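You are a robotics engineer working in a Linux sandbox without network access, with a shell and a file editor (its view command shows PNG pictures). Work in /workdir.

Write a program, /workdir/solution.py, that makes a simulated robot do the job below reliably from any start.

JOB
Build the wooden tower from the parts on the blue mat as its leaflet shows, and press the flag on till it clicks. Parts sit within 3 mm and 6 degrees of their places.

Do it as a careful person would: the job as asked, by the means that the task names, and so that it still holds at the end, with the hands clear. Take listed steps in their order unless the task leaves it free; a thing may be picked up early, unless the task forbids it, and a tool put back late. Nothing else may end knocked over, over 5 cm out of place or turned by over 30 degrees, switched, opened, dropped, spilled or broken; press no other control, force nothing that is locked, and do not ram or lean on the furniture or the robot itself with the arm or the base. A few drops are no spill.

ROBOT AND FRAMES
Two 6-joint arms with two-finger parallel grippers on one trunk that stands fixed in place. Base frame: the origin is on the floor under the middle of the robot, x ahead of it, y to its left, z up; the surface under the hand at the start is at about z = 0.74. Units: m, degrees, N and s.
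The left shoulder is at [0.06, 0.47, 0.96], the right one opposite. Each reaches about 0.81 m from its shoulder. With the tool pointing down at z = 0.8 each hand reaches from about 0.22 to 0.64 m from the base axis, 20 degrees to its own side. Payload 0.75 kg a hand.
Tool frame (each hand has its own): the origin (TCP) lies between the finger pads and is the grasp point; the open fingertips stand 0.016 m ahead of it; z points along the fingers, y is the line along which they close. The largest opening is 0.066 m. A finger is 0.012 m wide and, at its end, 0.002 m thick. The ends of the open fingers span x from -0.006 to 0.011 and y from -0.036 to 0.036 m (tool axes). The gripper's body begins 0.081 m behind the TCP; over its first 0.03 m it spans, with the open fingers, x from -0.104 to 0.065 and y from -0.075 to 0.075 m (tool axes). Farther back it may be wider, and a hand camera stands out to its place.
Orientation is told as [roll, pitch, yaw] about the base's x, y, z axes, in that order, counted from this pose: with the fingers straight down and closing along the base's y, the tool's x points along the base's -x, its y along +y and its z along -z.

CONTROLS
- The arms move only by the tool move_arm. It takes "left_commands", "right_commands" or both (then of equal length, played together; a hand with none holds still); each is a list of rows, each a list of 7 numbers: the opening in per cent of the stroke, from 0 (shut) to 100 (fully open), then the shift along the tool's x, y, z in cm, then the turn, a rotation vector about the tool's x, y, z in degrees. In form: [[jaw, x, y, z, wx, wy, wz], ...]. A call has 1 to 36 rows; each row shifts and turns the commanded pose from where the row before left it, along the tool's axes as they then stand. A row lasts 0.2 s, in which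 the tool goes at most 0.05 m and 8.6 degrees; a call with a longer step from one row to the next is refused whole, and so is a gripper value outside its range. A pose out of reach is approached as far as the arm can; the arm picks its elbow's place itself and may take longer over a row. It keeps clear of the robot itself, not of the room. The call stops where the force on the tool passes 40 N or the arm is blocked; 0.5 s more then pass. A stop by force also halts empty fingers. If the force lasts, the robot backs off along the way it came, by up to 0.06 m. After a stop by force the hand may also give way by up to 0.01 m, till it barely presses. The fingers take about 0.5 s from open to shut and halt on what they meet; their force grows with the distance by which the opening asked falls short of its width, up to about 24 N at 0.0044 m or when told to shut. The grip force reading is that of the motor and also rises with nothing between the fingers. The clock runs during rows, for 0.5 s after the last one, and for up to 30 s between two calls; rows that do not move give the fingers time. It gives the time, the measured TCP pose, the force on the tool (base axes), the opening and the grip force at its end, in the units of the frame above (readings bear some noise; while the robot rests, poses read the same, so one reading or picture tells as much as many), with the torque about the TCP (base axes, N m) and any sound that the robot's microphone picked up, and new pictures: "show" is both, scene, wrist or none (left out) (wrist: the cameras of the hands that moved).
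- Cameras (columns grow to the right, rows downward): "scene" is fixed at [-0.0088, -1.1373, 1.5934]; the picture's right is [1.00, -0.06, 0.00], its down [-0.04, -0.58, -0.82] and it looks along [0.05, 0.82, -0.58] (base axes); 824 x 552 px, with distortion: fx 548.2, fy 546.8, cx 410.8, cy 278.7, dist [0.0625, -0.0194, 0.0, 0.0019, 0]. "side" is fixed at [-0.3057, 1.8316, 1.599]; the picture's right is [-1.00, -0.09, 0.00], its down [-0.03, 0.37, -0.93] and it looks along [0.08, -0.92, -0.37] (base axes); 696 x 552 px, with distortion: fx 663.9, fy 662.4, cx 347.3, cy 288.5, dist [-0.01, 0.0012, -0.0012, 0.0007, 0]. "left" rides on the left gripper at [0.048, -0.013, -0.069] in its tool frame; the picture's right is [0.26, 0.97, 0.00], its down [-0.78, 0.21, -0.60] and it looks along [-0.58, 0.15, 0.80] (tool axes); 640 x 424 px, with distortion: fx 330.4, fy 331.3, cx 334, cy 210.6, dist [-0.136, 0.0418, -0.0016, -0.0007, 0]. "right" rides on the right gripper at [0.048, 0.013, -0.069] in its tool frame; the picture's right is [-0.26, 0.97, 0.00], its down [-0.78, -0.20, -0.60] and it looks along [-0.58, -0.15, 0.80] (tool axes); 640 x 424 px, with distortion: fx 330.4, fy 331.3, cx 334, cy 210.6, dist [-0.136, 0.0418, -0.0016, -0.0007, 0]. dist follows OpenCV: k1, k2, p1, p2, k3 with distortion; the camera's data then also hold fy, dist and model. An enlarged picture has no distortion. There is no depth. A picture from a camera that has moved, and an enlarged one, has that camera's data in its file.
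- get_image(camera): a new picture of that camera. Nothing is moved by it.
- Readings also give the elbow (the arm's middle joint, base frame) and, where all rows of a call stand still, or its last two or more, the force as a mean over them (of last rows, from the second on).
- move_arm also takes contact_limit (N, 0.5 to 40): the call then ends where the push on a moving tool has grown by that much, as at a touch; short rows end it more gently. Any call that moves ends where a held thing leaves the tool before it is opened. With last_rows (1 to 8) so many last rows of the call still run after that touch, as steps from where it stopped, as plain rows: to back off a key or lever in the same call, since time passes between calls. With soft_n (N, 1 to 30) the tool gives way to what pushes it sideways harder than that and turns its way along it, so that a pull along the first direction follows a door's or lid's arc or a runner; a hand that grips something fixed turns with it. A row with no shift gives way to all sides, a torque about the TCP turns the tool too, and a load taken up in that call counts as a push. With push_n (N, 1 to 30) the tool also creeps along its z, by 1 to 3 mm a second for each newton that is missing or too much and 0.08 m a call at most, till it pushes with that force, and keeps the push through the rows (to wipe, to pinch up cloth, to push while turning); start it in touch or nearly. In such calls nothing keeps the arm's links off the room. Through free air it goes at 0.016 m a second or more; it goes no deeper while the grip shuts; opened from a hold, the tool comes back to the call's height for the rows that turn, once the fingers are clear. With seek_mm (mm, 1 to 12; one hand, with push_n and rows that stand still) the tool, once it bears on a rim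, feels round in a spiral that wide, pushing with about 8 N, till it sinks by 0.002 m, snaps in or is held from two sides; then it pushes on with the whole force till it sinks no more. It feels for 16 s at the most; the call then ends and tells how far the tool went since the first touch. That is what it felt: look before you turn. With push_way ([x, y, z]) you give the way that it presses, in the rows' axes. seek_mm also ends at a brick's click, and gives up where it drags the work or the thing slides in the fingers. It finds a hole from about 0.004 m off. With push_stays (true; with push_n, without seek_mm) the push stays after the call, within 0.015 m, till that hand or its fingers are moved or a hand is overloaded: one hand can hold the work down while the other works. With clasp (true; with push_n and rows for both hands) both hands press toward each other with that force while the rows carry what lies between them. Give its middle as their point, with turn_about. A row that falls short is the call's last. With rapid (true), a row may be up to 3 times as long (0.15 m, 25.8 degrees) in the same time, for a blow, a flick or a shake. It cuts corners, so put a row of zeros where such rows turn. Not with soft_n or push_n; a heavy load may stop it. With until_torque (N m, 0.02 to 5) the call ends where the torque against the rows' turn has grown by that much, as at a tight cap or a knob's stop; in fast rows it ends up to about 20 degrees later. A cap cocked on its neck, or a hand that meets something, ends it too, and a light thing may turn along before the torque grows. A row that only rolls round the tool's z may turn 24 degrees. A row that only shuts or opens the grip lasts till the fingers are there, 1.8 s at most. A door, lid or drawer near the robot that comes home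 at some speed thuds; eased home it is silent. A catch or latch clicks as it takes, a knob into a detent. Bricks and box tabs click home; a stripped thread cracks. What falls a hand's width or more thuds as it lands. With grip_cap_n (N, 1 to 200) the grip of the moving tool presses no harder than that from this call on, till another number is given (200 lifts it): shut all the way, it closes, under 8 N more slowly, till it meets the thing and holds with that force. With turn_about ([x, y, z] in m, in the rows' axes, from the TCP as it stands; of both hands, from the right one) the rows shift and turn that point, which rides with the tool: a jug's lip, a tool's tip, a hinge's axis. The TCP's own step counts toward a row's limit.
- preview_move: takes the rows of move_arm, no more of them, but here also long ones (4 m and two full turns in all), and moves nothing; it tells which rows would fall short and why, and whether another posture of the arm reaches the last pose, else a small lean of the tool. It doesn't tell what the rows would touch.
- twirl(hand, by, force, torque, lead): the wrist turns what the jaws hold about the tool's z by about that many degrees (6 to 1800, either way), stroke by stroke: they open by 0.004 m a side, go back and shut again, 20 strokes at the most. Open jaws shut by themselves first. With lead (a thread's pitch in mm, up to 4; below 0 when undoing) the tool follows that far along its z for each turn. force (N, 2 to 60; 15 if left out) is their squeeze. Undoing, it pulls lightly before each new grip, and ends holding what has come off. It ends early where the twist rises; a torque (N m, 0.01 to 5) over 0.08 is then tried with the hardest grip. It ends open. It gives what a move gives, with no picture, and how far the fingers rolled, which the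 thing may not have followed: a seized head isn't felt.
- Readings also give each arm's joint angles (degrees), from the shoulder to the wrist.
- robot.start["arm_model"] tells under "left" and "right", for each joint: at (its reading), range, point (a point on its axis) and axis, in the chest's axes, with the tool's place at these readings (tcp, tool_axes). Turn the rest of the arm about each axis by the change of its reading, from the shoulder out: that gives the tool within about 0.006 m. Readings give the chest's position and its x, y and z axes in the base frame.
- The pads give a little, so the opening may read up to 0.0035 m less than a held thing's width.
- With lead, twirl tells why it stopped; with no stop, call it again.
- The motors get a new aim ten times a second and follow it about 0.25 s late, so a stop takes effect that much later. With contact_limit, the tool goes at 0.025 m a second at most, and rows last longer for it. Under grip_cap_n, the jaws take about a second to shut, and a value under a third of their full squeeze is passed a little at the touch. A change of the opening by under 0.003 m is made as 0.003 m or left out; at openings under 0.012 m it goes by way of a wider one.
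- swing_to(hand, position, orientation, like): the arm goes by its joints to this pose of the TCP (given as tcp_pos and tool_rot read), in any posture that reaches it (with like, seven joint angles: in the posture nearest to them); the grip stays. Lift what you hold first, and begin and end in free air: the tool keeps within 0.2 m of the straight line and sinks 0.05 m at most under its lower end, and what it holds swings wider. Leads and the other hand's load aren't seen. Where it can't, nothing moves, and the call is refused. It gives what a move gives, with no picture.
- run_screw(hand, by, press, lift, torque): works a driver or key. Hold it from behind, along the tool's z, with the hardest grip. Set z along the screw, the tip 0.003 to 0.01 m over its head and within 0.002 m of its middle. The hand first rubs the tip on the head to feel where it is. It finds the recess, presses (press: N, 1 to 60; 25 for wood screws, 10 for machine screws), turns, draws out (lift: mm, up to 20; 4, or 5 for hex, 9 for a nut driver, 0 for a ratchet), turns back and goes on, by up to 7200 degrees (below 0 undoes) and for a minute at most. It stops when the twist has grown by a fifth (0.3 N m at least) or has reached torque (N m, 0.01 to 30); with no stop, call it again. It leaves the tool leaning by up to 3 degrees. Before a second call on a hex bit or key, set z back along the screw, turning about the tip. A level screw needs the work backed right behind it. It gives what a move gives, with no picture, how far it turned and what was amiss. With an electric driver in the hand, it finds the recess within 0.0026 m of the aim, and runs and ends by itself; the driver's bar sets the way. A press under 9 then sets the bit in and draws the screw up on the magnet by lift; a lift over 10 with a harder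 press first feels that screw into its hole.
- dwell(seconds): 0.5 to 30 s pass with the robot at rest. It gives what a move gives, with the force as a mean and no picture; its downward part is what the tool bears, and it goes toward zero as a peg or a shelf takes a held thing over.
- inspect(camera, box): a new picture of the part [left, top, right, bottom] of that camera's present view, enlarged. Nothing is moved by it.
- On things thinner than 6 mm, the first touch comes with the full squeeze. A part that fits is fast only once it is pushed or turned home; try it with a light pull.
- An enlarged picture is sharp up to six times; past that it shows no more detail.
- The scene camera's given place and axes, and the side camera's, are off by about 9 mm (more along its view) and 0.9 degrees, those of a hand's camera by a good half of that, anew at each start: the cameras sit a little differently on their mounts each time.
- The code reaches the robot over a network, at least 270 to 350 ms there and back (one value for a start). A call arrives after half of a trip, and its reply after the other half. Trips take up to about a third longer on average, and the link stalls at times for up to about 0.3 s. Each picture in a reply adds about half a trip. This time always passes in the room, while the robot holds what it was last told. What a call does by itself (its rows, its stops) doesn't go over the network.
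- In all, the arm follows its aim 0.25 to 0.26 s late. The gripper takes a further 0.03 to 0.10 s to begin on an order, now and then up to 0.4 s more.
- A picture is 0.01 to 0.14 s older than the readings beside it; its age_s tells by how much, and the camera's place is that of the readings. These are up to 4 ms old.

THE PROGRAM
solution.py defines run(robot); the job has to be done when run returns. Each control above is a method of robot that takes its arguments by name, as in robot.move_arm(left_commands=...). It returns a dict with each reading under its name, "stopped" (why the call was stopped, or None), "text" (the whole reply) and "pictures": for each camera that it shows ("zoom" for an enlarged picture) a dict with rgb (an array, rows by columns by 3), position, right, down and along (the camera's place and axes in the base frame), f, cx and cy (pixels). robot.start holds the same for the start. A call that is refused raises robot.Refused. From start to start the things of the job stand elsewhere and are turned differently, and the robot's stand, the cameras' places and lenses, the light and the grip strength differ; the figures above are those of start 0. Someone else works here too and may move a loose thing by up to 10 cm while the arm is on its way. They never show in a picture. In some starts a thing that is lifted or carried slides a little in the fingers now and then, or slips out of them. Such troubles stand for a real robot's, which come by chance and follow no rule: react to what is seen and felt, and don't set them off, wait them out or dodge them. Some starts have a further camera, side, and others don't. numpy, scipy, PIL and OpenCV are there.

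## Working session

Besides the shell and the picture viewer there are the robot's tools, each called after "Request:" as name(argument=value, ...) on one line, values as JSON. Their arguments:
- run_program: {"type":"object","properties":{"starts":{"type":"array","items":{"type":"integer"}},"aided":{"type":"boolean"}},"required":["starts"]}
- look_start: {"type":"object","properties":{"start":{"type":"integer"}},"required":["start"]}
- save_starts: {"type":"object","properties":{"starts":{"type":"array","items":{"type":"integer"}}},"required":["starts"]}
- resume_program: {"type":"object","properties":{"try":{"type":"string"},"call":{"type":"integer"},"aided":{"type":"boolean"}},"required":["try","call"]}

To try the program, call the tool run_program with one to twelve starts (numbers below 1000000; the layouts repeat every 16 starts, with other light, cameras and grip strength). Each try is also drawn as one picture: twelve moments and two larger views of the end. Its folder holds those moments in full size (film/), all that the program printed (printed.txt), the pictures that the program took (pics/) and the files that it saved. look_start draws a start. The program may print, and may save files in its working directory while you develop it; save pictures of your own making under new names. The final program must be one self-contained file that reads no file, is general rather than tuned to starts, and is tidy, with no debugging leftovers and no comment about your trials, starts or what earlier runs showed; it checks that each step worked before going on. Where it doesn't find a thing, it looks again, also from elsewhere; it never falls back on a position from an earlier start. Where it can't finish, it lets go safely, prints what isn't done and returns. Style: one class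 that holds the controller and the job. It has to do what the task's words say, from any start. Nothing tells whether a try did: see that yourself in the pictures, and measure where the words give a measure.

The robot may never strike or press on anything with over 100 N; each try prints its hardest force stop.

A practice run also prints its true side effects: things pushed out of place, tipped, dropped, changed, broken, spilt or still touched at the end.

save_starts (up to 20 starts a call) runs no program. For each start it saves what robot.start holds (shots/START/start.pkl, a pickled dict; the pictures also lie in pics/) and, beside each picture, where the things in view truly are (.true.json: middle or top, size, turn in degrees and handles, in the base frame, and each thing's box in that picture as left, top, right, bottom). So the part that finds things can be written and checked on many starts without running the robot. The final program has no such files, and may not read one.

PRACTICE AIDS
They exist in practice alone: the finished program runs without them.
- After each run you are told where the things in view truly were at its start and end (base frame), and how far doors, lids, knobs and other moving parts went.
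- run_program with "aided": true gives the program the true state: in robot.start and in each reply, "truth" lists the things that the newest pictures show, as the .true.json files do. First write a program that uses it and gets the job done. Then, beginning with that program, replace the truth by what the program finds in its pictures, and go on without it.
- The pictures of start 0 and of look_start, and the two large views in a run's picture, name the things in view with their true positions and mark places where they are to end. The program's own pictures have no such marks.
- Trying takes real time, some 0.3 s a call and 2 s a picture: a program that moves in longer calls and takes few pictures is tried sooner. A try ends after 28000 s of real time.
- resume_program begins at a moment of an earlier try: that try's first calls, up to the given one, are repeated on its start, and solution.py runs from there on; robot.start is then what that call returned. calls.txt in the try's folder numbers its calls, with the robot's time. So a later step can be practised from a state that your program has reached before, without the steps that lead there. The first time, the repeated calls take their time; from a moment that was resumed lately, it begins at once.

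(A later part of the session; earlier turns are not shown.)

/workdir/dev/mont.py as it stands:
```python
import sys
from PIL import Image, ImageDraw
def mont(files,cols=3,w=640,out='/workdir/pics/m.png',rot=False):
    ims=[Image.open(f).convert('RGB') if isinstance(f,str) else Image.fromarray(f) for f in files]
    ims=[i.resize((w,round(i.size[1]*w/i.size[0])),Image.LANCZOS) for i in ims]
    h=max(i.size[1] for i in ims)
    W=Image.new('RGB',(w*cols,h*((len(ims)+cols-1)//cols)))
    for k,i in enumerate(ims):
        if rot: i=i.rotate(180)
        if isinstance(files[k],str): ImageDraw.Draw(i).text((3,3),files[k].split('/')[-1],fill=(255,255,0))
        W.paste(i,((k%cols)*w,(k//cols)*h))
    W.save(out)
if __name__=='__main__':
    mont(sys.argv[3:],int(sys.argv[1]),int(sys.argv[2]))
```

View /workdir/pics/m.png

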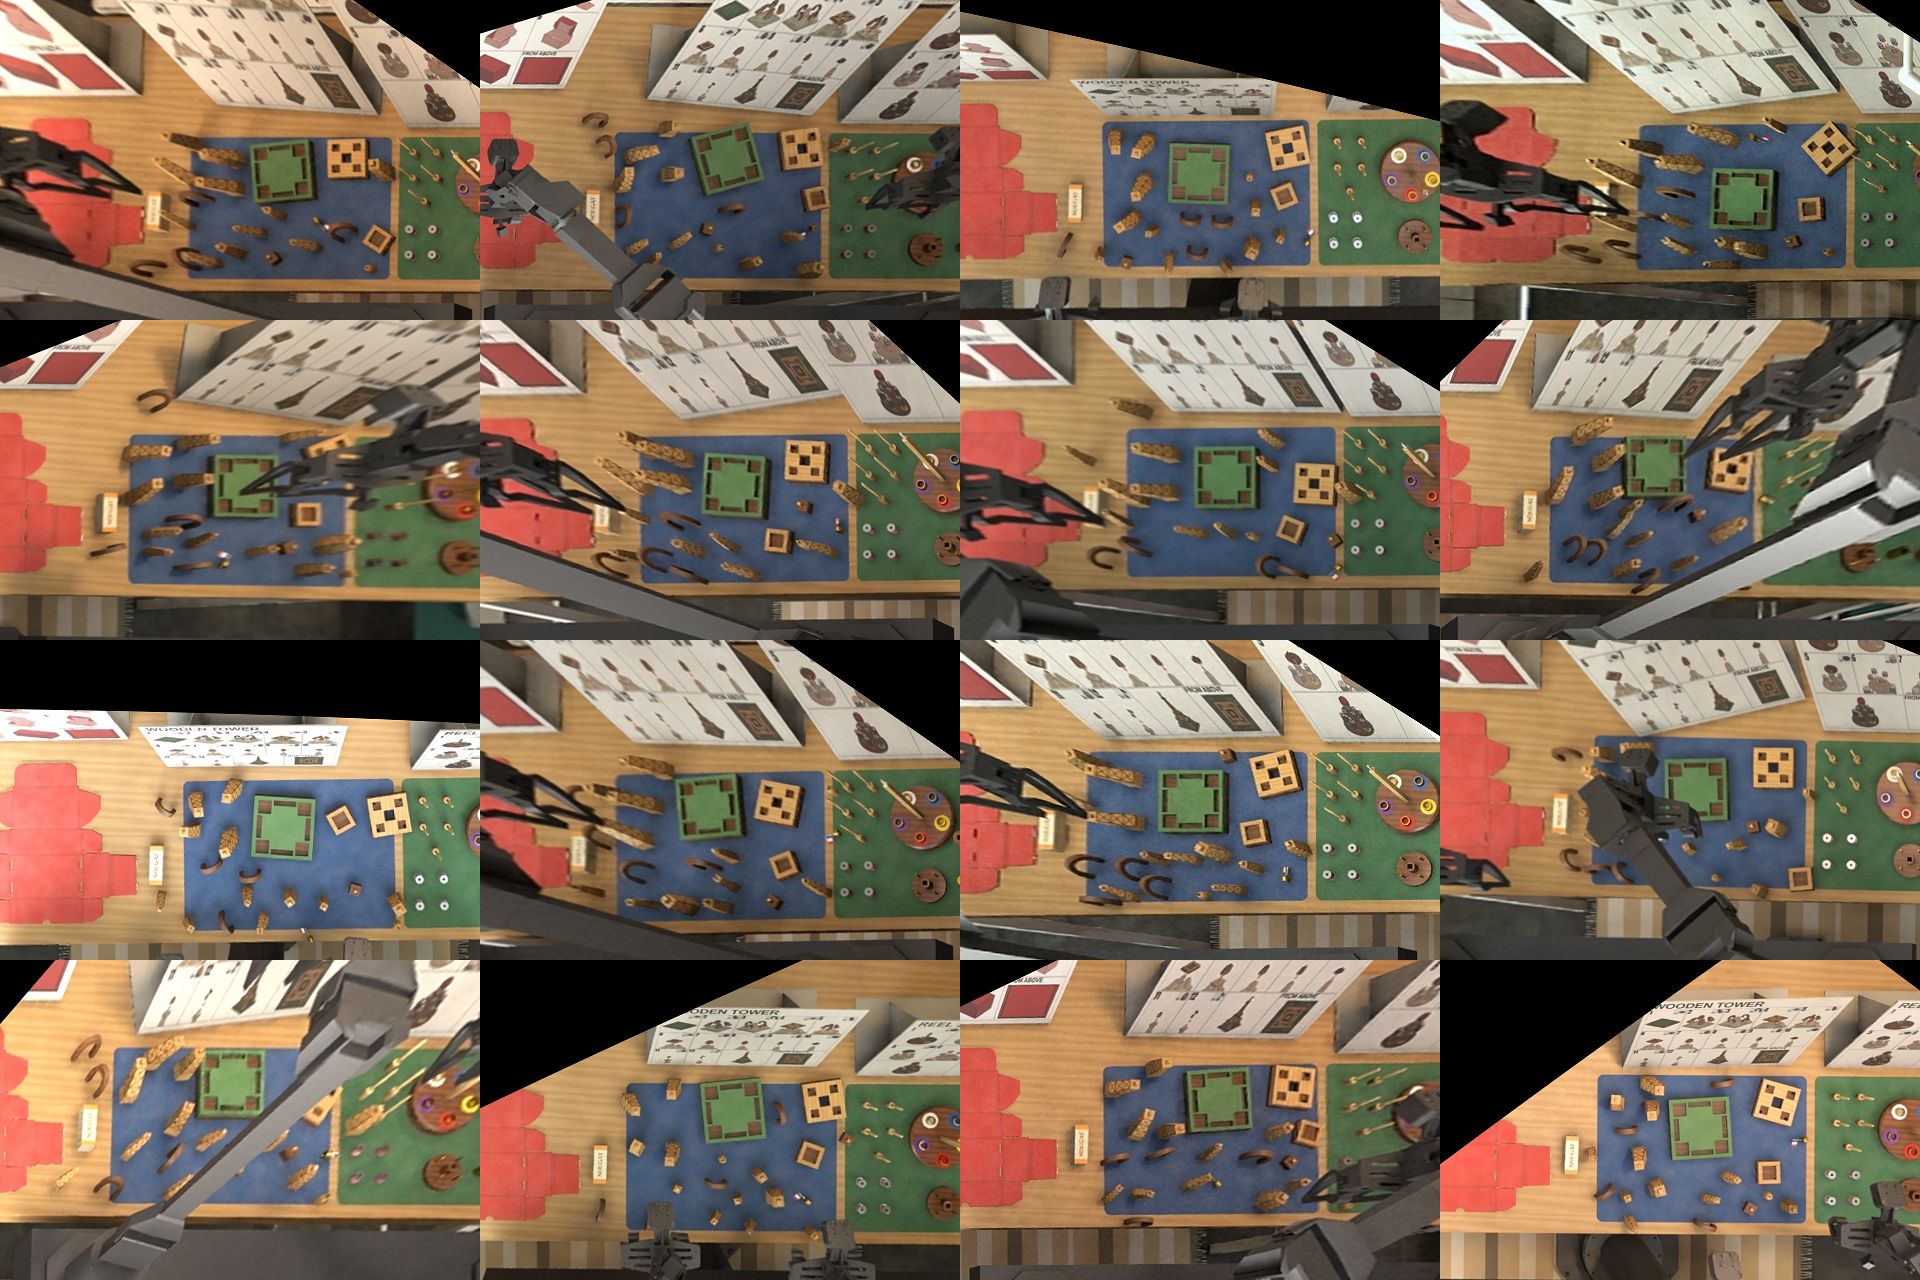

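```bash
cd /workdir
cat > solution.py <<'E'
import numpy as np, pickle
from scipy.spatial.transform import Rotation as Rot
D=np.diag([-1.,1,-1])
def Rof(rpy): return Rot.from_euler('xyz',rpy,degrees=True).as_matrix()@D
def rpy(R): return Rot.from_matrix(R@D).as_euler('xyz',degrees=True).tolist()
def proj(c,p):
    d=np.array(p)-c['position']; x=d@c['right']/(d@c['along']); y=d@c['down']/(d@c['along'])
    k1,k2,p1,p2,k3=c['dist']; r=x*x+y*y; s=1+k1*r+k2*r*r
    return c['cx']+c['f']*(x*s+2*p1*x*y+p2*(r+2*x*x)), c['cy']+c['fy']*(y*s+p1*(r+2*y*y)+2*p2*x*y)
def run(robot):
    log=[]
    robot.swing_to(hand='left',position=[0.25,0.55,1.05],orientation=[0,0,0])
    tg={'right':[('base',(0.533,-0.097,0.75),0.17,300),('deckL',(0.568,-0.262,0.75),0.15,260),('wide',(0.531,-0.361,0.765),0.12,120),('deckS',(0.36,-0.345,0.75),0.14,170),('arch',(0.374,-0.262,0.76),0.13,140),('flag',(0.405,-0.19,0.745),0.14,110),('legS',(0.339,-0.179,0.766),0.13,120),('dome',(0.285,-0.31,0.75),0.14,90),('narrow',(0.435,-0.075,0.76),0.13,100),('cabin',(0.305,-0.08,0.75),0.14,90)],
        'left':[('legL',(0.487,0.033,0.773),0.13,160),('legL',(0.518,0.142,0.773),0.13,160),('mid',(0.325,0.01,0.76),0.13,120),('legS',(0.40,0.149,0.766),0.13,120),('arch',(0.307,0.128,0.76),0.13,140)]}
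    for hand in tg:
        sh=np.array([0.06,-0.47 if hand=='right' else 0.47])
        for name,p,h,w in tg[hand]:
            p=np.array(p); az=np.degrees(np.arctan2(*(p[:2]-sh)[::-1]))
            for tilt,dy in [(15,-50),(45,0),(15,50)]:
                R=Rot.from_euler('z',az+dy,degrees=True).as_matrix()@Rof([0,-tilt,0])
                ray=np.array([-0.22,0.10 if hand=='left' else -0.10,1.0]); ray/=np.linalg.norm(ray)
                dist=h+0.06+(0.04 if tilt>30 else 0)
                cam=p-R@ray*dist
                tcp=cam-R@np.array([0.048,0.013 if hand=='right' else -0.013,-0.069])
                try:
                    robot.swing_to(hand=hand,position=(tcp+[0,0,0.05]).tolist(),orientation=rpy(R))
                    robot.swing_to(hand=hand,position=(tcp+[0,0,0.01]).tolist(),orientation=rpy(R))
                except robot.Refused as e:
                    print(name,tilt,dy,e); continue
                r=robot.move_arm(**{hand+'_commands':[[100,0,0,0,0,0,0]],'show':'wrist'})
                if hand not in r['pictures']: r['pictures']=robot.get_image(camera=hand)['pictures']
                u,v=proj(r['pictures'][hand],p)
                ww=w*1.3
                u=min(max(u,ww/2),640-ww/2); v=min(max(v,ww/3),424-ww/3)
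                z=robot.inspect(camera=hand,box=[int(u-ww/2),int(v-ww/3),int(u+ww/2),int(v+ww/3)])
                log.append((name,hand,r,z))
        robot.swing_to(hand=hand,position=[0.25,sh[1]*1.15,1.05],orientation=[0,0,0])
    print(z.keys(), z['text'])
    pickle.dump(log,open('log.pkl','wb'))
E
```

```text
(no output)
```

Request:
run_program(starts=[0])

```text
start 0: the program ran to its end; ended at 264 s after 178 calls; force stops 0; side effects: none; picture: runs/004_start0/film.png
truly, at the start (base frame, m): tower base middle [0.533, -0.097, 0.747], turned -84.0 degrees; large tower leg middle [0.558, 0.03, 0.773], turned -66.0 degrees; large tower leg middle [0.601, 0.135, 0.773], turned -17.0 degrees; large tower leg middle [0.487, 0.033, 0.773], turned -90.0 degrees; large tower leg middle [0.518, 0.142, 0.773], turned 158.0 degrees; tower arch middle [0.374, -0.262, 0.762], turned 128.0 degrees; tower arch middle [0.307, 0.128, 0.762], turned -170.0 degrees; tower arch middle [0.458, 0.114, 0.762], turned -74.0 degrees; tower arch middle [0.282, 0.233, 0.762], turned 124.0 degrees; large tower deck middle [0.568, -0.262, 0.746], turned -88.0 degrees; small tower leg middle [0.299, 0.076, 0.766], turned -161.0 degrees; small tower leg middle [0.339, -0.179, 0.766], turned -114.0 degrees; small tower leg middle [0.4, 0.149, 0.766], turned 164.0 degrees; small tower leg middle [0.375, -0.037, 0.766], turned -93.0 degrees; small tower deck middle [0.36, -0.345, 0.746], turned 147.0 degrees; wide tower shaft middle [0.531, -0.361, 0.765], turned 96.0 degrees
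truly, at the end (base frame, m): tower base middle [0.533, -0.097, 0.747], turned -84.0 degrees; large tower leg middle [0.558, 0.03, 0.773], turned -66.0 degrees; large tower leg middle [0.601, 0.135, 0.773], turned -17.0 degrees; large tower leg middle [0.487, 0.033, 0.773], turned -90.0 degrees; large tower leg middle [0.518, 0.142, 0.773], turned 158.0 degrees; tower arch middle [0.374, -0.262, 0.762], turned 128.0 degrees; tower arch middle [0.307, 0.128, 0.762], turned -170.0 degrees; tower arch middle [0.458, 0.114, 0.762], turned -74.0 degrees; tower arch middle [0.282, 0.233, 0.762], turned 124.0 degrees; large tower deck middle [0.568, -0.262, 0.746], turned -88.0 degrees; small tower leg middle [0.299, 0.076, 0.766], turned -161.0 degrees; small tower leg middle [0.339, -0.179, 0.766], turned -114.0 degrees; small tower leg middle [0.4, 0.149, 0.766], turned 164.0 degrees; small tower leg middle [0.375, -0.037, 0.766], turned -93.0 degrees; small tower deck middle [0.36, -0.345, 0.746], turned 147.0 degrees; wide tower shaft middle [0.531, -0.361, 0.765], turned 96.0 degrees
deckS 45 0 it found no way there; nothing moved
dome 45 0 it found no way there; nothing moved
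dict_keys(['stopped', 'text', '3.15 times; it has an f, cx and cy of its own', 'pictures']) 3.15 times; it has an f, cx and cy of its own
```

```bash
cd /workdir; ls runs; ls runs/004*/ | head
```

```text
002_start0
003_start0
004_start0
calls.txt
film
film.png
log.pkl
pics
printed.txt
solution.py
```

```bash
cd /workdir; python3 - <<'E'
import pickle,sys
sys.path.insert(0,'dev'); from mont import mont
L=pickle.load(open('runs/004_start0/log.pkl','rb'))
print([(i,l[0]) for i,l in enumerate(L)])
sel=[0,7,12,13,15,18,21,23,26,29,32,35]
mont([L[i][3]['pictures']['zoom']['rgb'] for i in sel],3,600,rot=True)
E
```

```text
[(0, 'base'), (1, 'base'), (2, 'base'), (3, 'deckL'), (4, 'deckL'), (5, 'deckL'), (6, 'wide'), (7, 'wide'), (8, 'wide'), (9, 'deckS'), (10, 'deckS'), (11, 'arch'), (12, 'arch'), (13, 'arch'), (14, 'flag'), (15, 'flag'), (16, 'flag'), (17, 'legS'), (18, 'legS'), (19, 'legS'), (20, 'dome'), (21, 'dome'), (22, 'narrow'), (23, 'narrow'), (24, 'narrow'), (25, 'cabin'), (26, 'cabin'), (27, 'cabin'), (28, 'legL'), (29, 'legL'), (30, 'legL'), (31, 'legL'), (32, 'legL'), (33, 'legL'), (34, 'mid'), (35, 'mid'), (36, 'mid'), (37, 'legS'), (38, 'legS'), (39, 'legS'), (40, 'arch'), (41, 'arch'), (42, 'arch')]
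```

View /workdir/pics/m.png

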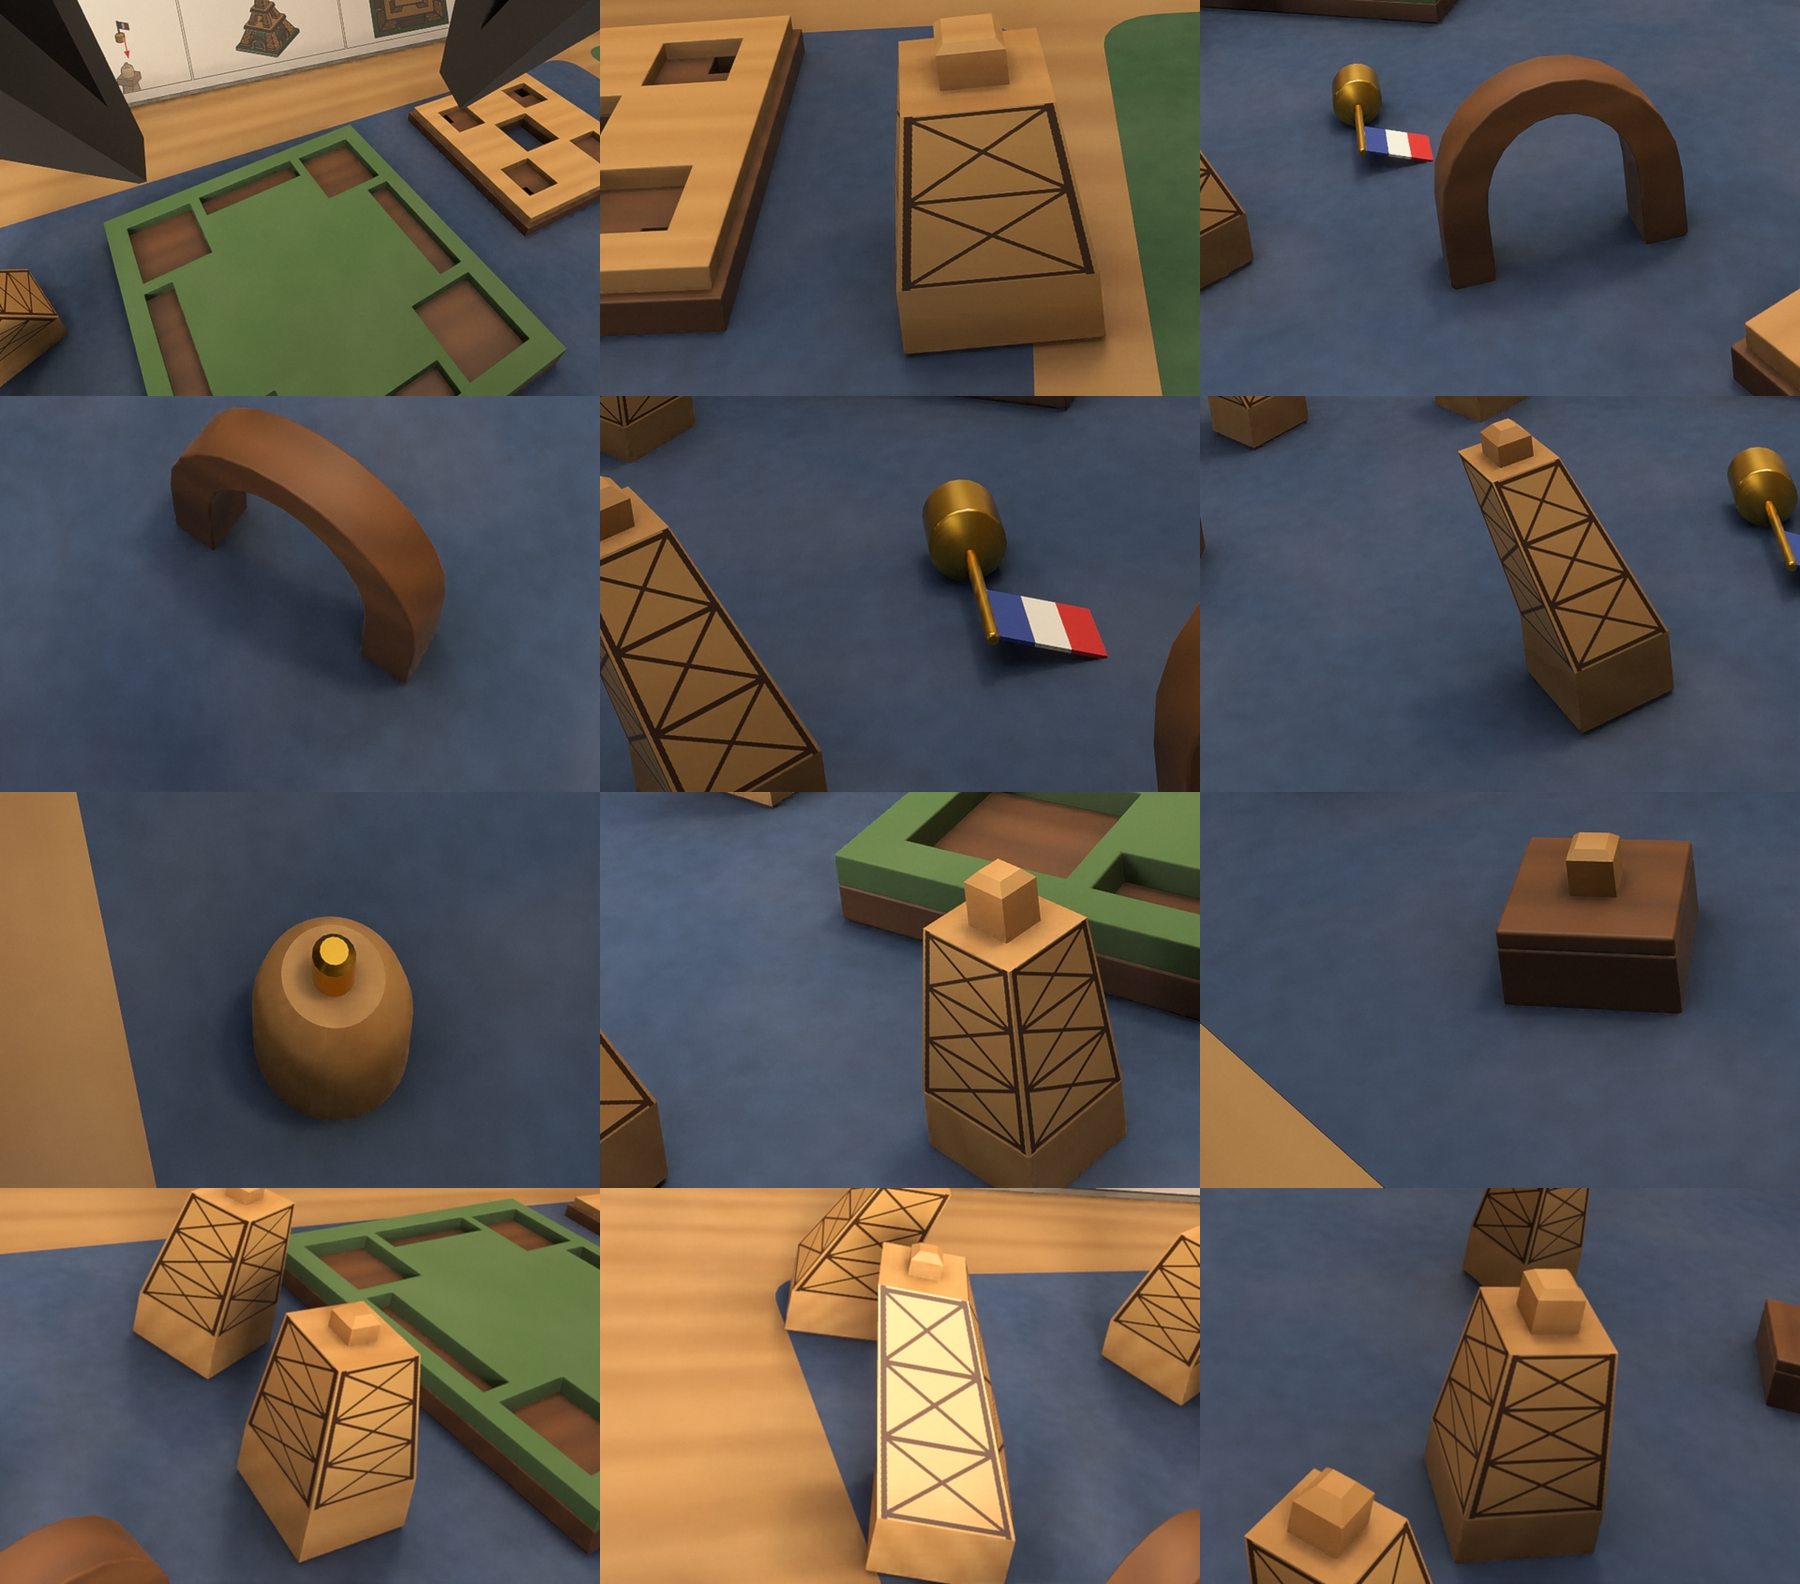

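```bash
cd /workdir/dev; cat > g0.py <<'E'
"""parametric geometry + fitter prototype (mm)"""
import numpy as np, cv2
from types import SimpleNamespace as NS
from scipy.spatial import ConvexHull
from scipy.spatial.transform import Rotation as Rot
STEP,LINE,LIMB=0,1,2
def unit(v): v=np.asarray(v,float); return v/np.linalg.norm(v,axis=-1,keepdims=True)
def pose(R=np.eye(3),p=(0,0,0)):
    T=np.eye(4); T[:3,:3]=R; T[:3,3]=p; return T
def rot(v): return Rot.from_rotvec(v).as_matrix()
def rz(a): return rot([0,0,a])
def inv(T): return pose(T[:3,:3].T,-T[:3,:3].T@T[:3,3])
def tf(T,P): return P@T[:3,:3].T+T[:3,3]
def rect(w,z,x=0,y=0,d=None):
    d=w if d is None else d
    return np.array([[x-w/2,y-d/2,z],[x+w/2,y-d/2,z],[x+w/2,y+d/2,z],[x-w/2,y+d/2,z]],float)
def circle(d,z,n=32):
    a=np.arange(n)*2*np.pi/n
    return np.c_[d/2*np.cos(a),d/2*np.sin(a),np.full(n,float(z))]
UP=np.array([0,0,1.])
def new(): return NS(solids=[],segs=[])
def loft(s,rings,round_=False,soft=(),solid=True,sign=1,floor=-1):
    n=len(rings[0]); N=[]
    for a,b in zip(rings,rings[1:]):
        N.append(sign*unit(np.cross(np.roll(a,-1,0)-a+np.roll(b,-1,0)-b,b-a)))
        if solid: s.solids.append(np.r_[a,b])
        for i in range(n): s.segs.append((a[i],b[i],N[-1][i],N[-1][i-1],LIMB if round_ else STEP))
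    N=[np.tile(UP*floor,(n,1))]+N+[np.tile(UP,(n,1))]
    for k,a in enumerate(rings):
        for i in range(n): s.segs.append((a[i],a[(i+1)%n],N[k][i],N[k+1][i],LIMB if k in soft else STEP))
def lattice(s,a,b,rows,L):
    for i in range(4):
        p,q,r,t=a[i],a[(i+1)%4],b[(i+1)%4],b[i]
        n=unit(np.cross(q-p,t-p))
        at=lambda u,v:(1-v)*(p+u*(q-p))+v*(t+u*(r-t))+n*L['out']
        vs=np.linspace(L['v0'],L['v1'],rows+1); u0,u1=L['u'],1-L['u']
        for k in range(rows):
            s.segs.append((at(u0,vs[k]),at(u1,vs[k+1]),n,n,LINE)); s.segs.append((at(u1,vs[k]),at(u0,vs[k+1]),n,n,LINE))
        for v in vs[1:-1]: s.segs.append((at(u0,v),at(u1,v),n,n,LINE))
def peg(s,P,x=0):
    h=P['h']; loft(s,[rect(P['pw'],h,x,x),rect(P['pw'],h+P['ph']-P['pc'],x,x),rect(P['pt'],h+P['ph'],x,x)],floor=1)
def tower(P):
    s=new(); o=P.get('off',0)
    a,b=rect(P['fw'],P['fh']),rect(P['tw'],P['h'],o,o)
    loft(s,[rect(P['fw'],0),a,b]); peg(s,P,o); lattice(s,a,b,int(P['rows']),P); return s
def plate(s,w,z0,z1,holes,floor=-1):
    loft(s,[rect(w,z0),rect(w,z1)],solid=False,floor=floor)
    for x,y,a,b in holes: loft(s,[rect(a,z0,x,y,b),rect(a,z1,x,y,b)],solid=False,sign=-1,floor=1)
    xs=np.unique(np.round([-w/2,w/2]+[x+k*a/2 for x,y,a,b in holes for k in(-1,1)],6))
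    for x0,x1 in zip(xs,xs[1:]):
        cut=sorted((y-b/2,y+b/2) for x,y,a,b in holes if abs((x0+x1)/2-x)<a/2)
        ys=[-w/2]+[v for c in cut for v in c]+[w/2]
        for y0,y1 in zip(ys[::2],ys[1::2]):
            if y1>y0: s.solids.append(np.r_[rect(x1-x0,z0,(x0+x1)/2,(y0+y1)/2,y1-y0),rect(x1-x0,z1,(x0+x1)/2,(y0+y1)/2,y1-y0)])
def four(c,w): return [(i*c,j*c,w,w) for i in(-1,1) for j in(-1,1)]
def base(P):
    s=new(); plate(s,P['w'],0,P['z'],[])
    plate(s,P['w'],P['z'],P['h'],four(P['pc'],P['pw'])+[(k*P['sc'],0,P['sw'],P['sl']) for k in(-1,1)]+[(0,k*P['sc'],P['sl'],P['sw']) for k in(-1,1)],floor=1); return s
def deckL(P):
    s=new(); c=[(0,0,P['cw'],P['cw'])]
    plate(s,P['w'],0,P['z'],four(P['hc'],P['hw'])+c); plate(s,P['w2'],P['z'],P['h'],four(P['pc'],P['pw'])+c,floor=1); return s
def deckS(P):
    s=new(); plate(s,P['w'],0,P['z'],four(P['hc'],P['hw'])); plate(s,P['w2'],P['z'],P['h'],[(0,0,P['pw'],P['pw'])],floor=1); return s
def cabin(P):
    s=new(); loft(s,[rect(P['w'],0),rect(P['w'],P['h'])]); peg(s,P); return s
def dome(P):
    s=new(); loft(s,[circle(P['d'],0),circle(P['d'],P['z1']),circle(P['d2'],P['z2']),circle(P['d3'],P['h'])],True,soft=(1,2))
    loft(s,[circle(P['pd'],P['h'],16),circle(P['pd'],P['h']+P['ph']-P['pc'],16),circle(P['pt'],P['h']+P['ph'],16)],True,floor=1); return s
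def flag(P):
    s=new(); loft(s,[circle(P['d'],0),circle(P['d'],P['h'])],True); loft(s,[circle(P['pd'],P['h'],12),circle(P['pd'],P['top'],12)],True,floor=1)
    xs=np.linspace(P['x0'],P['x1'],4)
    for n in([0,1.,0],[0,-1.,0]):
        n=np.array(n); o=n*P['t']/2
        for x in xs[1:]: s.segs.append((o+[x,0,P['z0']],o+[x,0,P['z1']],n,n,STEP))
        for z in(P['z0'],P['z1']): s.segs.append((o+[xs[0],0,z],o+[xs[-1],0,z],n,n,STEP))
    s.solids.append(np.r_[rect(xs[-1]-xs[0],P['z0'],xs.mean(),0,P['t']),rect(xs[-1]-xs[0],P['z1'],xs.mean(),0,P['t'])]); return s
def arch(P):
    s=new(); a=np.linspace(0,np.pi,int(P['n'])+1)
    def curve(r,v): return np.r_[[[r,0,0]],np.c_[r*np.cos(a),0*a,P['zc']+v*np.sin(a)],[[-r,0,0]]]
    o,i=curve(P['ro'],P['vo']),curve(P['ri'],P['vi']); Y=np.array([0,P['t']/2,0])
    for c,sg in((o,1),(i,-1)):
        N=sg*unit(np.cross([0,1,0],np.diff(c,axis=0))); NN=np.r_[[-UP],N,[-UP]]
        for k in range(len(c)-1):
            for y in(Y,-Y): s.segs.append((c[k]+y,c[k+1]+y,N[k],unit(y),STEP))
        for k in range(len(c)): s.segs.append((c[k]-Y,c[k]+Y,NN[k],NN[k+1],STEP if k in(0,len(c)-1) else LIMB))
    for k in(0,-1):
        for y in(Y,-Y): s.segs.append((o[k]+y,i[k]+y,-UP,unit(y),STEP))
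    for k in range(len(o)-1):
        q=np.array([o[k],o[k+1],i[k],i[k+1]]); s.solids.append(np.r_[q+Y,q-Y])
    return s
LAT=dict(u=0.04,v0=0.02,v1=0.98,out=0.1)
PAR=dict(
 base=(base,dict(w=150,z=8,h=14,pc=50,pw=33,sc=59,sw=15,sl=57)),
 legL=(tower,dict(fw=30,fh=12,tw=20,off=17,h=60,pw=8,ph=6,pc=2,pt=4.5,rows=3,**LAT)),
 legS=(tower,dict(fw=18,fh=10,tw=13,off=10.5,h=46,pw=6,ph=6,pc=2,pt=3,rows=3,**LAT)),
 wide=(tower,dict(fw=34,fh=11,tw=26,h=43,pw=11,ph=7,pc=2,pt=8,rows=2,**LAT)),
 mid=(tower,dict(fw=26,fh=8,tw=19,h=38,pw=8,ph=7,pc=2,pt=5,rows=3,**LAT)),
 narrow=(tower,dict(fw=19,fh=8,tw=14,h=34,pw=6,ph=7,pc=2,pt=4,rows=3,**LAT)),
 deckL=(deckL,dict(w=100,w2=96,z=7,h=12,hc=33,hw=11,pc=26,pw=21,cw=24)),
 deckS=(deckS,dict(w=58,w2=55,z=7,h=12,hc=17,hw=9,pw=36)),
 cabin=(cabin,dict(w=24,h=12,pw=6,ph=7,pc=2,pt=4)),
 dome=(dome,dict(d=18,z1=12,d2=16,z2=17,d3=11,h=20,pd=4.5,ph=6,pc=1,pt=3)),
 flag=(flag,dict(d=13,h=11,pd=2,top=36,x0=1,x1=16,z0=25,z1=35,t=.6)),
 arch=(arch,dict(ro=27,ri=19,vo=27,vi=19,zc=16,t=12,n=10)))
def finish(s,counts=None,step=2.0):
    A,B,N1,N2,K=[np.array(x) for x in zip(*s.segs)]
    L=np.linalg.norm(B-A,axis=1)
    if counts is None: counts=np.maximum(1,np.round(L/step)).astype(int)
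    idx=np.repeat(np.arange(len(A)),counts); f=np.concatenate([(np.arange(c)+.5)/c for c in counts])
    out=NS(counts=counts,P=(A[idx]+f[:,None]*(B-A)[idx])/1000,D=unit(B-A)[idx],N1=N1[idx],N2=N2[idx],K=K[idx],seg=idx,f=f)
    eq=[np.unique(np.round(ConvexHull(v/1000).equations,7),axis=0) for v in s.solids]
    m=max(len(e) for e in eq); out.planes=np.array([np.r_[e,np.tile(e[:1],(m-len(e),1))] for e in eq])
    out.V=np.concatenate(s.solids)/1000; out.c=(out.V.min(0)+out.V.max(0))/2
    return out
def blocked(planes,P,eye,gap=4e-4):
    d=unit(eye-P); n=planes[...,:3]; h=(P+d*gap)@n.reshape(-1,3).T+planes[...,3].ravel()+2e-5; r=d@n.reshape(-1,3).T
    r=np.where(abs(r)<1e-9,1e-9,r); t=(-h/r).reshape(len(P),*n.shape[:2]); r=r.reshape(t.shape)
    return (np.maximum(np.where(r<0,t,-1).max(2),0)<np.where(r>0,t,9).min(2)).any(1)
def visible(s,eye,ray=True):
    v=unit(eye-s.P); a=(v*s.N1).sum(1); b=(v*s.N2).sum(1)
    ok=np.where(s.K==LINE,a>0.22,np.where(s.K==LIMB,a*b<0,np.maximum(a,b)>0.02))
    i=np.flatnonzero(ok)
    return i[~blocked(s.planes,s.P[i],eye)] if ray else i
def view(pic):
    T=pose(Rot.from_matrix(np.c_[pic['right'],pic['down'],pic['along']]).as_matrix(),pic['position'])
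    img=pic['rgb']; f,cx,cy=pic['f'],pic['cx'],pic['cy']
    if 'dist' in pic:
        K=np.array([[f,0,cx],[0,pic['fy'],cy],[0,0,1]]); K2=K.copy(); K2[1,1]=f
        img=cv2.remap(img,*cv2.initUndistortRectifyMap(K,np.array(pic['dist']),None,K2,img.shape[1::-1],cv2.CV_32FC1),cv2.INTER_CUBIC)
    return NS(T=T,f=f,c=np.array([cx,cy]),rgb=img,log=np.log(img.astype('f4')+25),cache={})
def pix(v,X): return X[...,:2]/X[...,2:]*v.f+v.c
def maps(v,sg):
    if sg not in v.cache:
        g=cv2.GaussianBlur(v.log,(0,0),sg); gx=cv2.Sobel(g,-1,1,0,scale=sg/8); gy=cv2.Sobel(g,-1,0,1,scale=sg/8)
        l=g[...,:2].mean(2); H=np.dstack([cv2.Sobel(l,-1,*d,scale=sg*sg/4) for d in((2,0),(1,1),(0,2))])
        v.cache[sg]=gx,gy,H
    return v.cache[sg]
def peaks(v,uv,n,K,reach,sg):
    gx,gy,H=maps(v,sg); st=max(.5,sg/2); t=np.arange(-int(reach/st)-1,int(reach/st)+2)*st
    tan=n[:,::-1]*[1,-1]; taps=np.array([-2,0,2])*sg
    q=(uv[:,None,None]+t[None,:,None,None]*n[:,None,None]+taps[None,None,:,None]*tan[:,None,None]).astype('f4').reshape(len(uv),-1,2)
    get=lambda m:cv2.remap(m,q,None,cv2.INTER_LINEAR).reshape(len(uv),len(t),3,3).mean(2)
    X,Y,h=get(gx),get(gy),get(H); a,b=n[:,0,None],n[:,1,None]
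    gn=np.linalg.norm(X*a[...,None]+Y*b[...,None],axis=2); gt=np.linalg.norm(-X*b[...,None]+Y*a[...,None],axis=2)
    hn=h[...,0]*a*a+2*h[...,1]*a*b+h[...,2]*b*b; ht=abs(h[...,0]*b*b-2*h[...,1]*a*b+h[...,2]*a*a)+abs((h[...,2]-h[...,0])*a*b+h[...,1]*(a*a-b*b))
    line=(K==LINE)[:,None]; r=np.where(line,hn,gn); s=np.maximum(r-1.5*np.where(line,ht,gt),0)
    l,m,u=r[:,:-2],r[:,1:-1],r[:,2:]; pk=(m>l)&(m>=u)
    off=t[1:-1]+st*np.where(pk,.5*(l-u)/np.minimum(l+u-2*m,-1e-9),0); s=s[:,1:-1]*pk
    s=s*s/(s*s+.02**2)*np.sqrt(s/(s.max(1,keepdims=True)+1e-9))
    k=np.argsort(-s,1)[:,:4]; return np.take_along_axis(off,k,1),np.take_along_axis(s,k,1)
def geom(v,s,T,i):
    X=tf(T,s.P[i]); uv=pix(v,X); d=pix(v,X+s.D[i]@T[:3,:3].T*1e-4)-uv
    ln=np.linalg.norm(d,axis=1); n=d[:,::-1]*[1,-1]/(ln[:,None]+1e-12)
    g=np.c_[n,-(n*X[:,:2]).sum(1)/X[:,2]]*(v.f/X[:,2:])
    h,w=v.rgb.shape[:2]; ok=(uv[:,0]>4)&(uv[:,0]<w-5)&(uv[:,1]>4)&(uv[:,1]<h-5)
    return X,uv,n,g,ok*np.minimum(1,ln/(1e-4*v.f/X[:,2]))
def assign(off,st,pred,sig):
    p=st*np.exp(-.5*((off-pred[:,None])/sig)**2); tot=p.sum(1)
    return (p*off).sum(1)/(tot+1e-9),tot/(tot+.15)
def move(T,x,c): return pose(p=c+x[:3])@pose(rot(x[3:]))@pose(p=-c)@T
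def fit(v,s,T,sigs,prior=(.01,.01,.01,.2,.2,.2),basis=np.eye(6)):
    for sig in sigs:
        i=visible(s,inv(T)[:3,3]); X,uv,n,g,ok=geom(v,s,T,i); c=tf(T,s.c)
        off,st=peaks(v,uv,n,s.K[i],3*sig,1.2 if sig<4 else 2.4); J=np.c_[g,np.cross(X-c,g)]@basis; x=np.zeros(basis.shape[1])
        for k in range(5):
            d,w=assign(off,st,J@x,sig); w=w*ok/sig**2*.2
            x=np.linalg.solve((J.T*w)@J+basis.T@np.diag(1/np.array(prior)**2)@basis,(J.T*w)@d)
        T=move(T,basis@x,c)
    d,w=assign(off,st,J@x,1.)
    return T,(w*ok).sum()/(ok.sum()+1e-9)
def shift(v,s,T,reach,dn=3):
    if ('ori',dn) not in v.cache:
        g=cv2.GaussianBlur(cv2.resize(v.log,None,fx=1/dn,fy=1/dn,interpolation=cv2.INTER_AREA),(0,0),.6)
        gx,gy=cv2.Sobel(g,-1,1,0,scale=1/8),cv2.Sobel(g,-1,0,1,scale=1/8); M=[]
        for a in np.arange(8)*np.pi/8:
            r=np.maximum(np.linalg.norm(gx*np.cos(a)+gy*np.sin(a),axis=2)-1.5*np.linalg.norm(-gx*np.sin(a)+gy*np.cos(a),axis=2),0)
            M.append(cv2.GaussianBlur(cv2.dilate((r*r/(r*r+.03**2)).astype('f4'),np.ones((3,3))),(0,0),1))
        v.cache['ori',dn]=np.pad(np.array(M),((0,0),(400,400),(400,400)))
    M=v.cache['ori',dn]; i=visible(s,inv(T)[:3,3]); X,uv,n,g,ok=geom(v,s,T,i); r=int(reach/dn)
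    o=np.round(np.arctan2(n[:,1],n[:,0])/(np.pi/8)).astype(int)%8; q=np.clip(np.round((uv+.5)/dn-.5).astype(int)+400,r,np.array(M.shape[:0:-1])-r-1)
    S=sum(M[a,y-r:y+r+1,x-r:x+r+1] for a,(x,y) in zip(o,q))/len(o)
    y,x=np.unravel_index(S.argmax(),S.shape); c=tf(T,s.c); c2=c+np.r_[(np.array([x,y])-r)*dn*c[2]/v.f,0]
    return pose(rot(np.cross(unit(c),unit(c2))))@T,S.max()
def draw(v,s,T,img=None,k=1):
    img=cv2.resize(v.rgb,None,fx=k,fy=k,interpolation=cv2.INTER_CUBIC) if img is None else img
    i=visible(s,inv(T)[:3,3]); X,uv,n,g,ok=geom(v,s,T,i)
    for p,a,K in zip((uv+.5)*k-.5,n,s.K[i]):
        t=np.array([a[1],-a[0]])*2.5
        if abs(p).max()<5000: cv2.line(img,tuple(((p-t)*16).astype(int)),tuple(((p+t)*16).astype(int)),[(0,255,255),(255,0,0),(255,0,255)][K],1,cv2.LINE_AA,4)
    return img
E
cat > m0.py <<'E'
from g0 import *
import pickle
from mont import mont
L=pickle.load(open('../runs/004_start0/log.pkl','rb'))
tg=[('base',(0.533,-0.097),-84),('deckL',(0.568,-0.262),-88),('wide',(0.531,-0.361),96),('deckS',(0.36,-0.345),147),('arch',(0.374,-0.262),128),('flag',(0.405,-0.19),None),('legS',(0.339,-0.179),-114),('dome',(0.285,-0.31),0),('narrow',(0.435,-0.075),None),('cabin',(0.305,-0.08),None),('legL',(0.487,0.033),-90),('legL',(0.518,0.142),158),('mid',(0.325,0.01),None),('legS',(0.40,0.149),164),('arch',(0.307,0.128),-170)]
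first=[0,3,6,9,11,14,17,20,22,25,28,31,34,37,40,43]
out=[];ims=[]
for k,(name,p,yaw) in enumerate(tg):
    s=finish(PAR[name][0](PAR[name][1]),step=3 if name in('base','deckL') else 1.5)
    for j in range(first[k],first[k+1]):
        v=view(L[j][3]['pictures']['zoom']); c=[]
        if name=='flag': Rs=[rz(np.radians(y))@rot([0,np.pi/2+.15,0])@rz(np.radians(r)) for y in range(195,250,8) for r in(-75,75)]
        else: Rs=[rz(np.radians(y)) for y in ([yaw+d+e for d in ((0,90,180,270) if 'leg' in name else (0,)) for e in (-4,0,4)] if yaw is not None else range(0,90,6))]
        for R in Rs:
            W=pose(R,[*p,.746]) if name=='flag' else pose(R,np.r_[p,.74]-R@(s.c*[1,1,0]))
            T,sc=shift(v,s,inv(v.T)@W,250); c.append((sc,T))
        c.sort(key=lambda a:-a[0])
        T,q=max((fit(v,s,T,[8,8,5,5,3,3,2,2]) for sc,T in c[:3]),key=lambda a:a[1])
        W=v.T@T; print(j,name,round(q,2),W[:3,3].round(3),Rot.from_matrix(W[:3,:3]).as_euler('xyz',degrees=True).round(1))
        out.append((name,k,T)); ims.append(draw(v,s,T))
pickle.dump(out,open('init.pkl','wb'))
mont(ims,7,280)
E
time python3 m0.py
```

```text
0 base 0.59 [ 0.525 -0.097  0.738] [ -2.9   1.9 -88.4]
1 base 0.66 [ 0.54  -0.109  0.743] [ -2.3   3.  -89.5]
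2 base 0.6 [ 0.534 -0.088  0.746] [ -1.4   2.8 -88.2]
3 deckL 0.53 [ 0.56  -0.261  0.738] [ -0.2   2.7 -92.2]
4 deckL 0.66 [ 0.572 -0.277  0.742] [ -1.4   3.6 -93.3]
5 deckL 0.55 [ 0.572 -0.255  0.746] [  0.1   4.1 -92.7]
6 wide 0.66 [ 0.526 -0.361  0.737] [-0.5 -2.2 91.3]
7 wide 0.42 [ 0.535 -0.376  0.742] [-1.4 -2.9 89.6]
8 wide 0.65 [ 0.537 -0.355  0.742] [-0.4 -3.7 91.1]
9 deckS 0.62 [ 0.352 -0.345  0.736] [ -2.8  -3.8 142.5]
10 deckS 0.67 [ 0.366 -0.337  0.742] [ -0.8  -1.4 142. ]
11 arch 0.75 [ 0.367 -0.263  0.738] [ 1.000e-01 -7.000e+00  1.235e+02]
12 arch 0.61 [ 0.381 -0.273  0.742] [ -0.6  -3.6 123.1]
13 arch 0.6 [ 0.379 -0.254  0.743] [ -0.2   0.  123.2]
14 flag 0.5 [ 0.404 -0.184  0.749] [ 84.1  14.8 -61.6]
15 flag 0.51 [ 0.409 -0.203  0.758] [ 97.8   9.2 -56.6]
16 flag 0.47 [ 0.413 -0.196  0.797] [124.2  12.4 -61.5]
17 legS 0.68 [ 0.329 -0.183  0.751] [ 3.2 -3.9 62. ]
18 legS 0.59 [ 0.355 -0.19   0.743] [ -1.3 -13.   51. ]
19 legS 0.67 [ 0.341 -0.176  0.756] [ 6.7 -8.9 60.4]
20 dome 0.74 [ 0.27  -0.323  0.747] [  0.8  -0.3 -12.3]
21 dome 0.66 [ 0.286 -0.32   0.752] [ 6.2 -0.9  3.1]
22 narrow 0.48 [ 0.415 -0.091  0.749] [ 1.1  1.  76.5]
23 narrow 0.5 [ 0.426 -0.101  0.749] [-1.  -6.4 76.4]
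24 narrow 0.59 [ 0.421 -0.086  0.763] [ 3.6 -6.1 77.8]
25 cabin 0.72 [ 0.3   -0.077  0.752] [ 2.5  0.3 32.6]
26 cabin 0.66 [ 0.313 -0.095  0.753] [ 3.5  1.1 32.3]
27 cabin 0.72 [ 0.312 -0.072  0.758] [ 4.2  0.1 32.7]
28 legL 0.72 [0.489 0.039 0.75 ] [ 1.7 -1.9 88.7]
29 legL 0.68 [0.48  0.026 0.747] [-3.2  0.2 88.5]
30 legL 0.68 [0.49  0.025 0.753] [-1.3 -5.3 90.6]
31 legL 0.66 [0.508 0.145 0.746] [  0.8  -5.6 -23.5]
32 legL 0.58 [0.51  0.132 0.744] [  2.8 -15.5 -20.9]
33 legL 0.62 [0.515 0.137 0.75 ] [  8.5  -7.1 -23.6]
34 mid 0.64 [0.326 0.023 0.743] [-2.3  0.3 60.3]
35 mid 0.61 [0.318 0.011 0.738] [-2.  -0.4 58.5]
36 mid 0.66 [0.329 0.012 0.746] [-2.6 -3.1 59.8]
37 legS 0.65 [0.394 0.157 0.75 ] [  2.4  -4.6 -15.7]
38 legS 0.59 [0.391 0.135 0.741] [ -2.7 -13.  -23.4]
39 legS 0.64 [0.399 0.143 0.75 ] [  6.6  -7.3 -17.6]
40 arch 0.63 [0.305 0.134 0.736] [  -1.4    3.2 -171.5]
41 arch 0.52 [0.299 0.121 0.737] [  -1.1   -1.  -173.5]
42 arch 0.82 [0.311 0.124 0.743] [  -0.5    5.6 -171.7]
real	0m11.328s
user	0m12.768s
sys	0m0.272s
```

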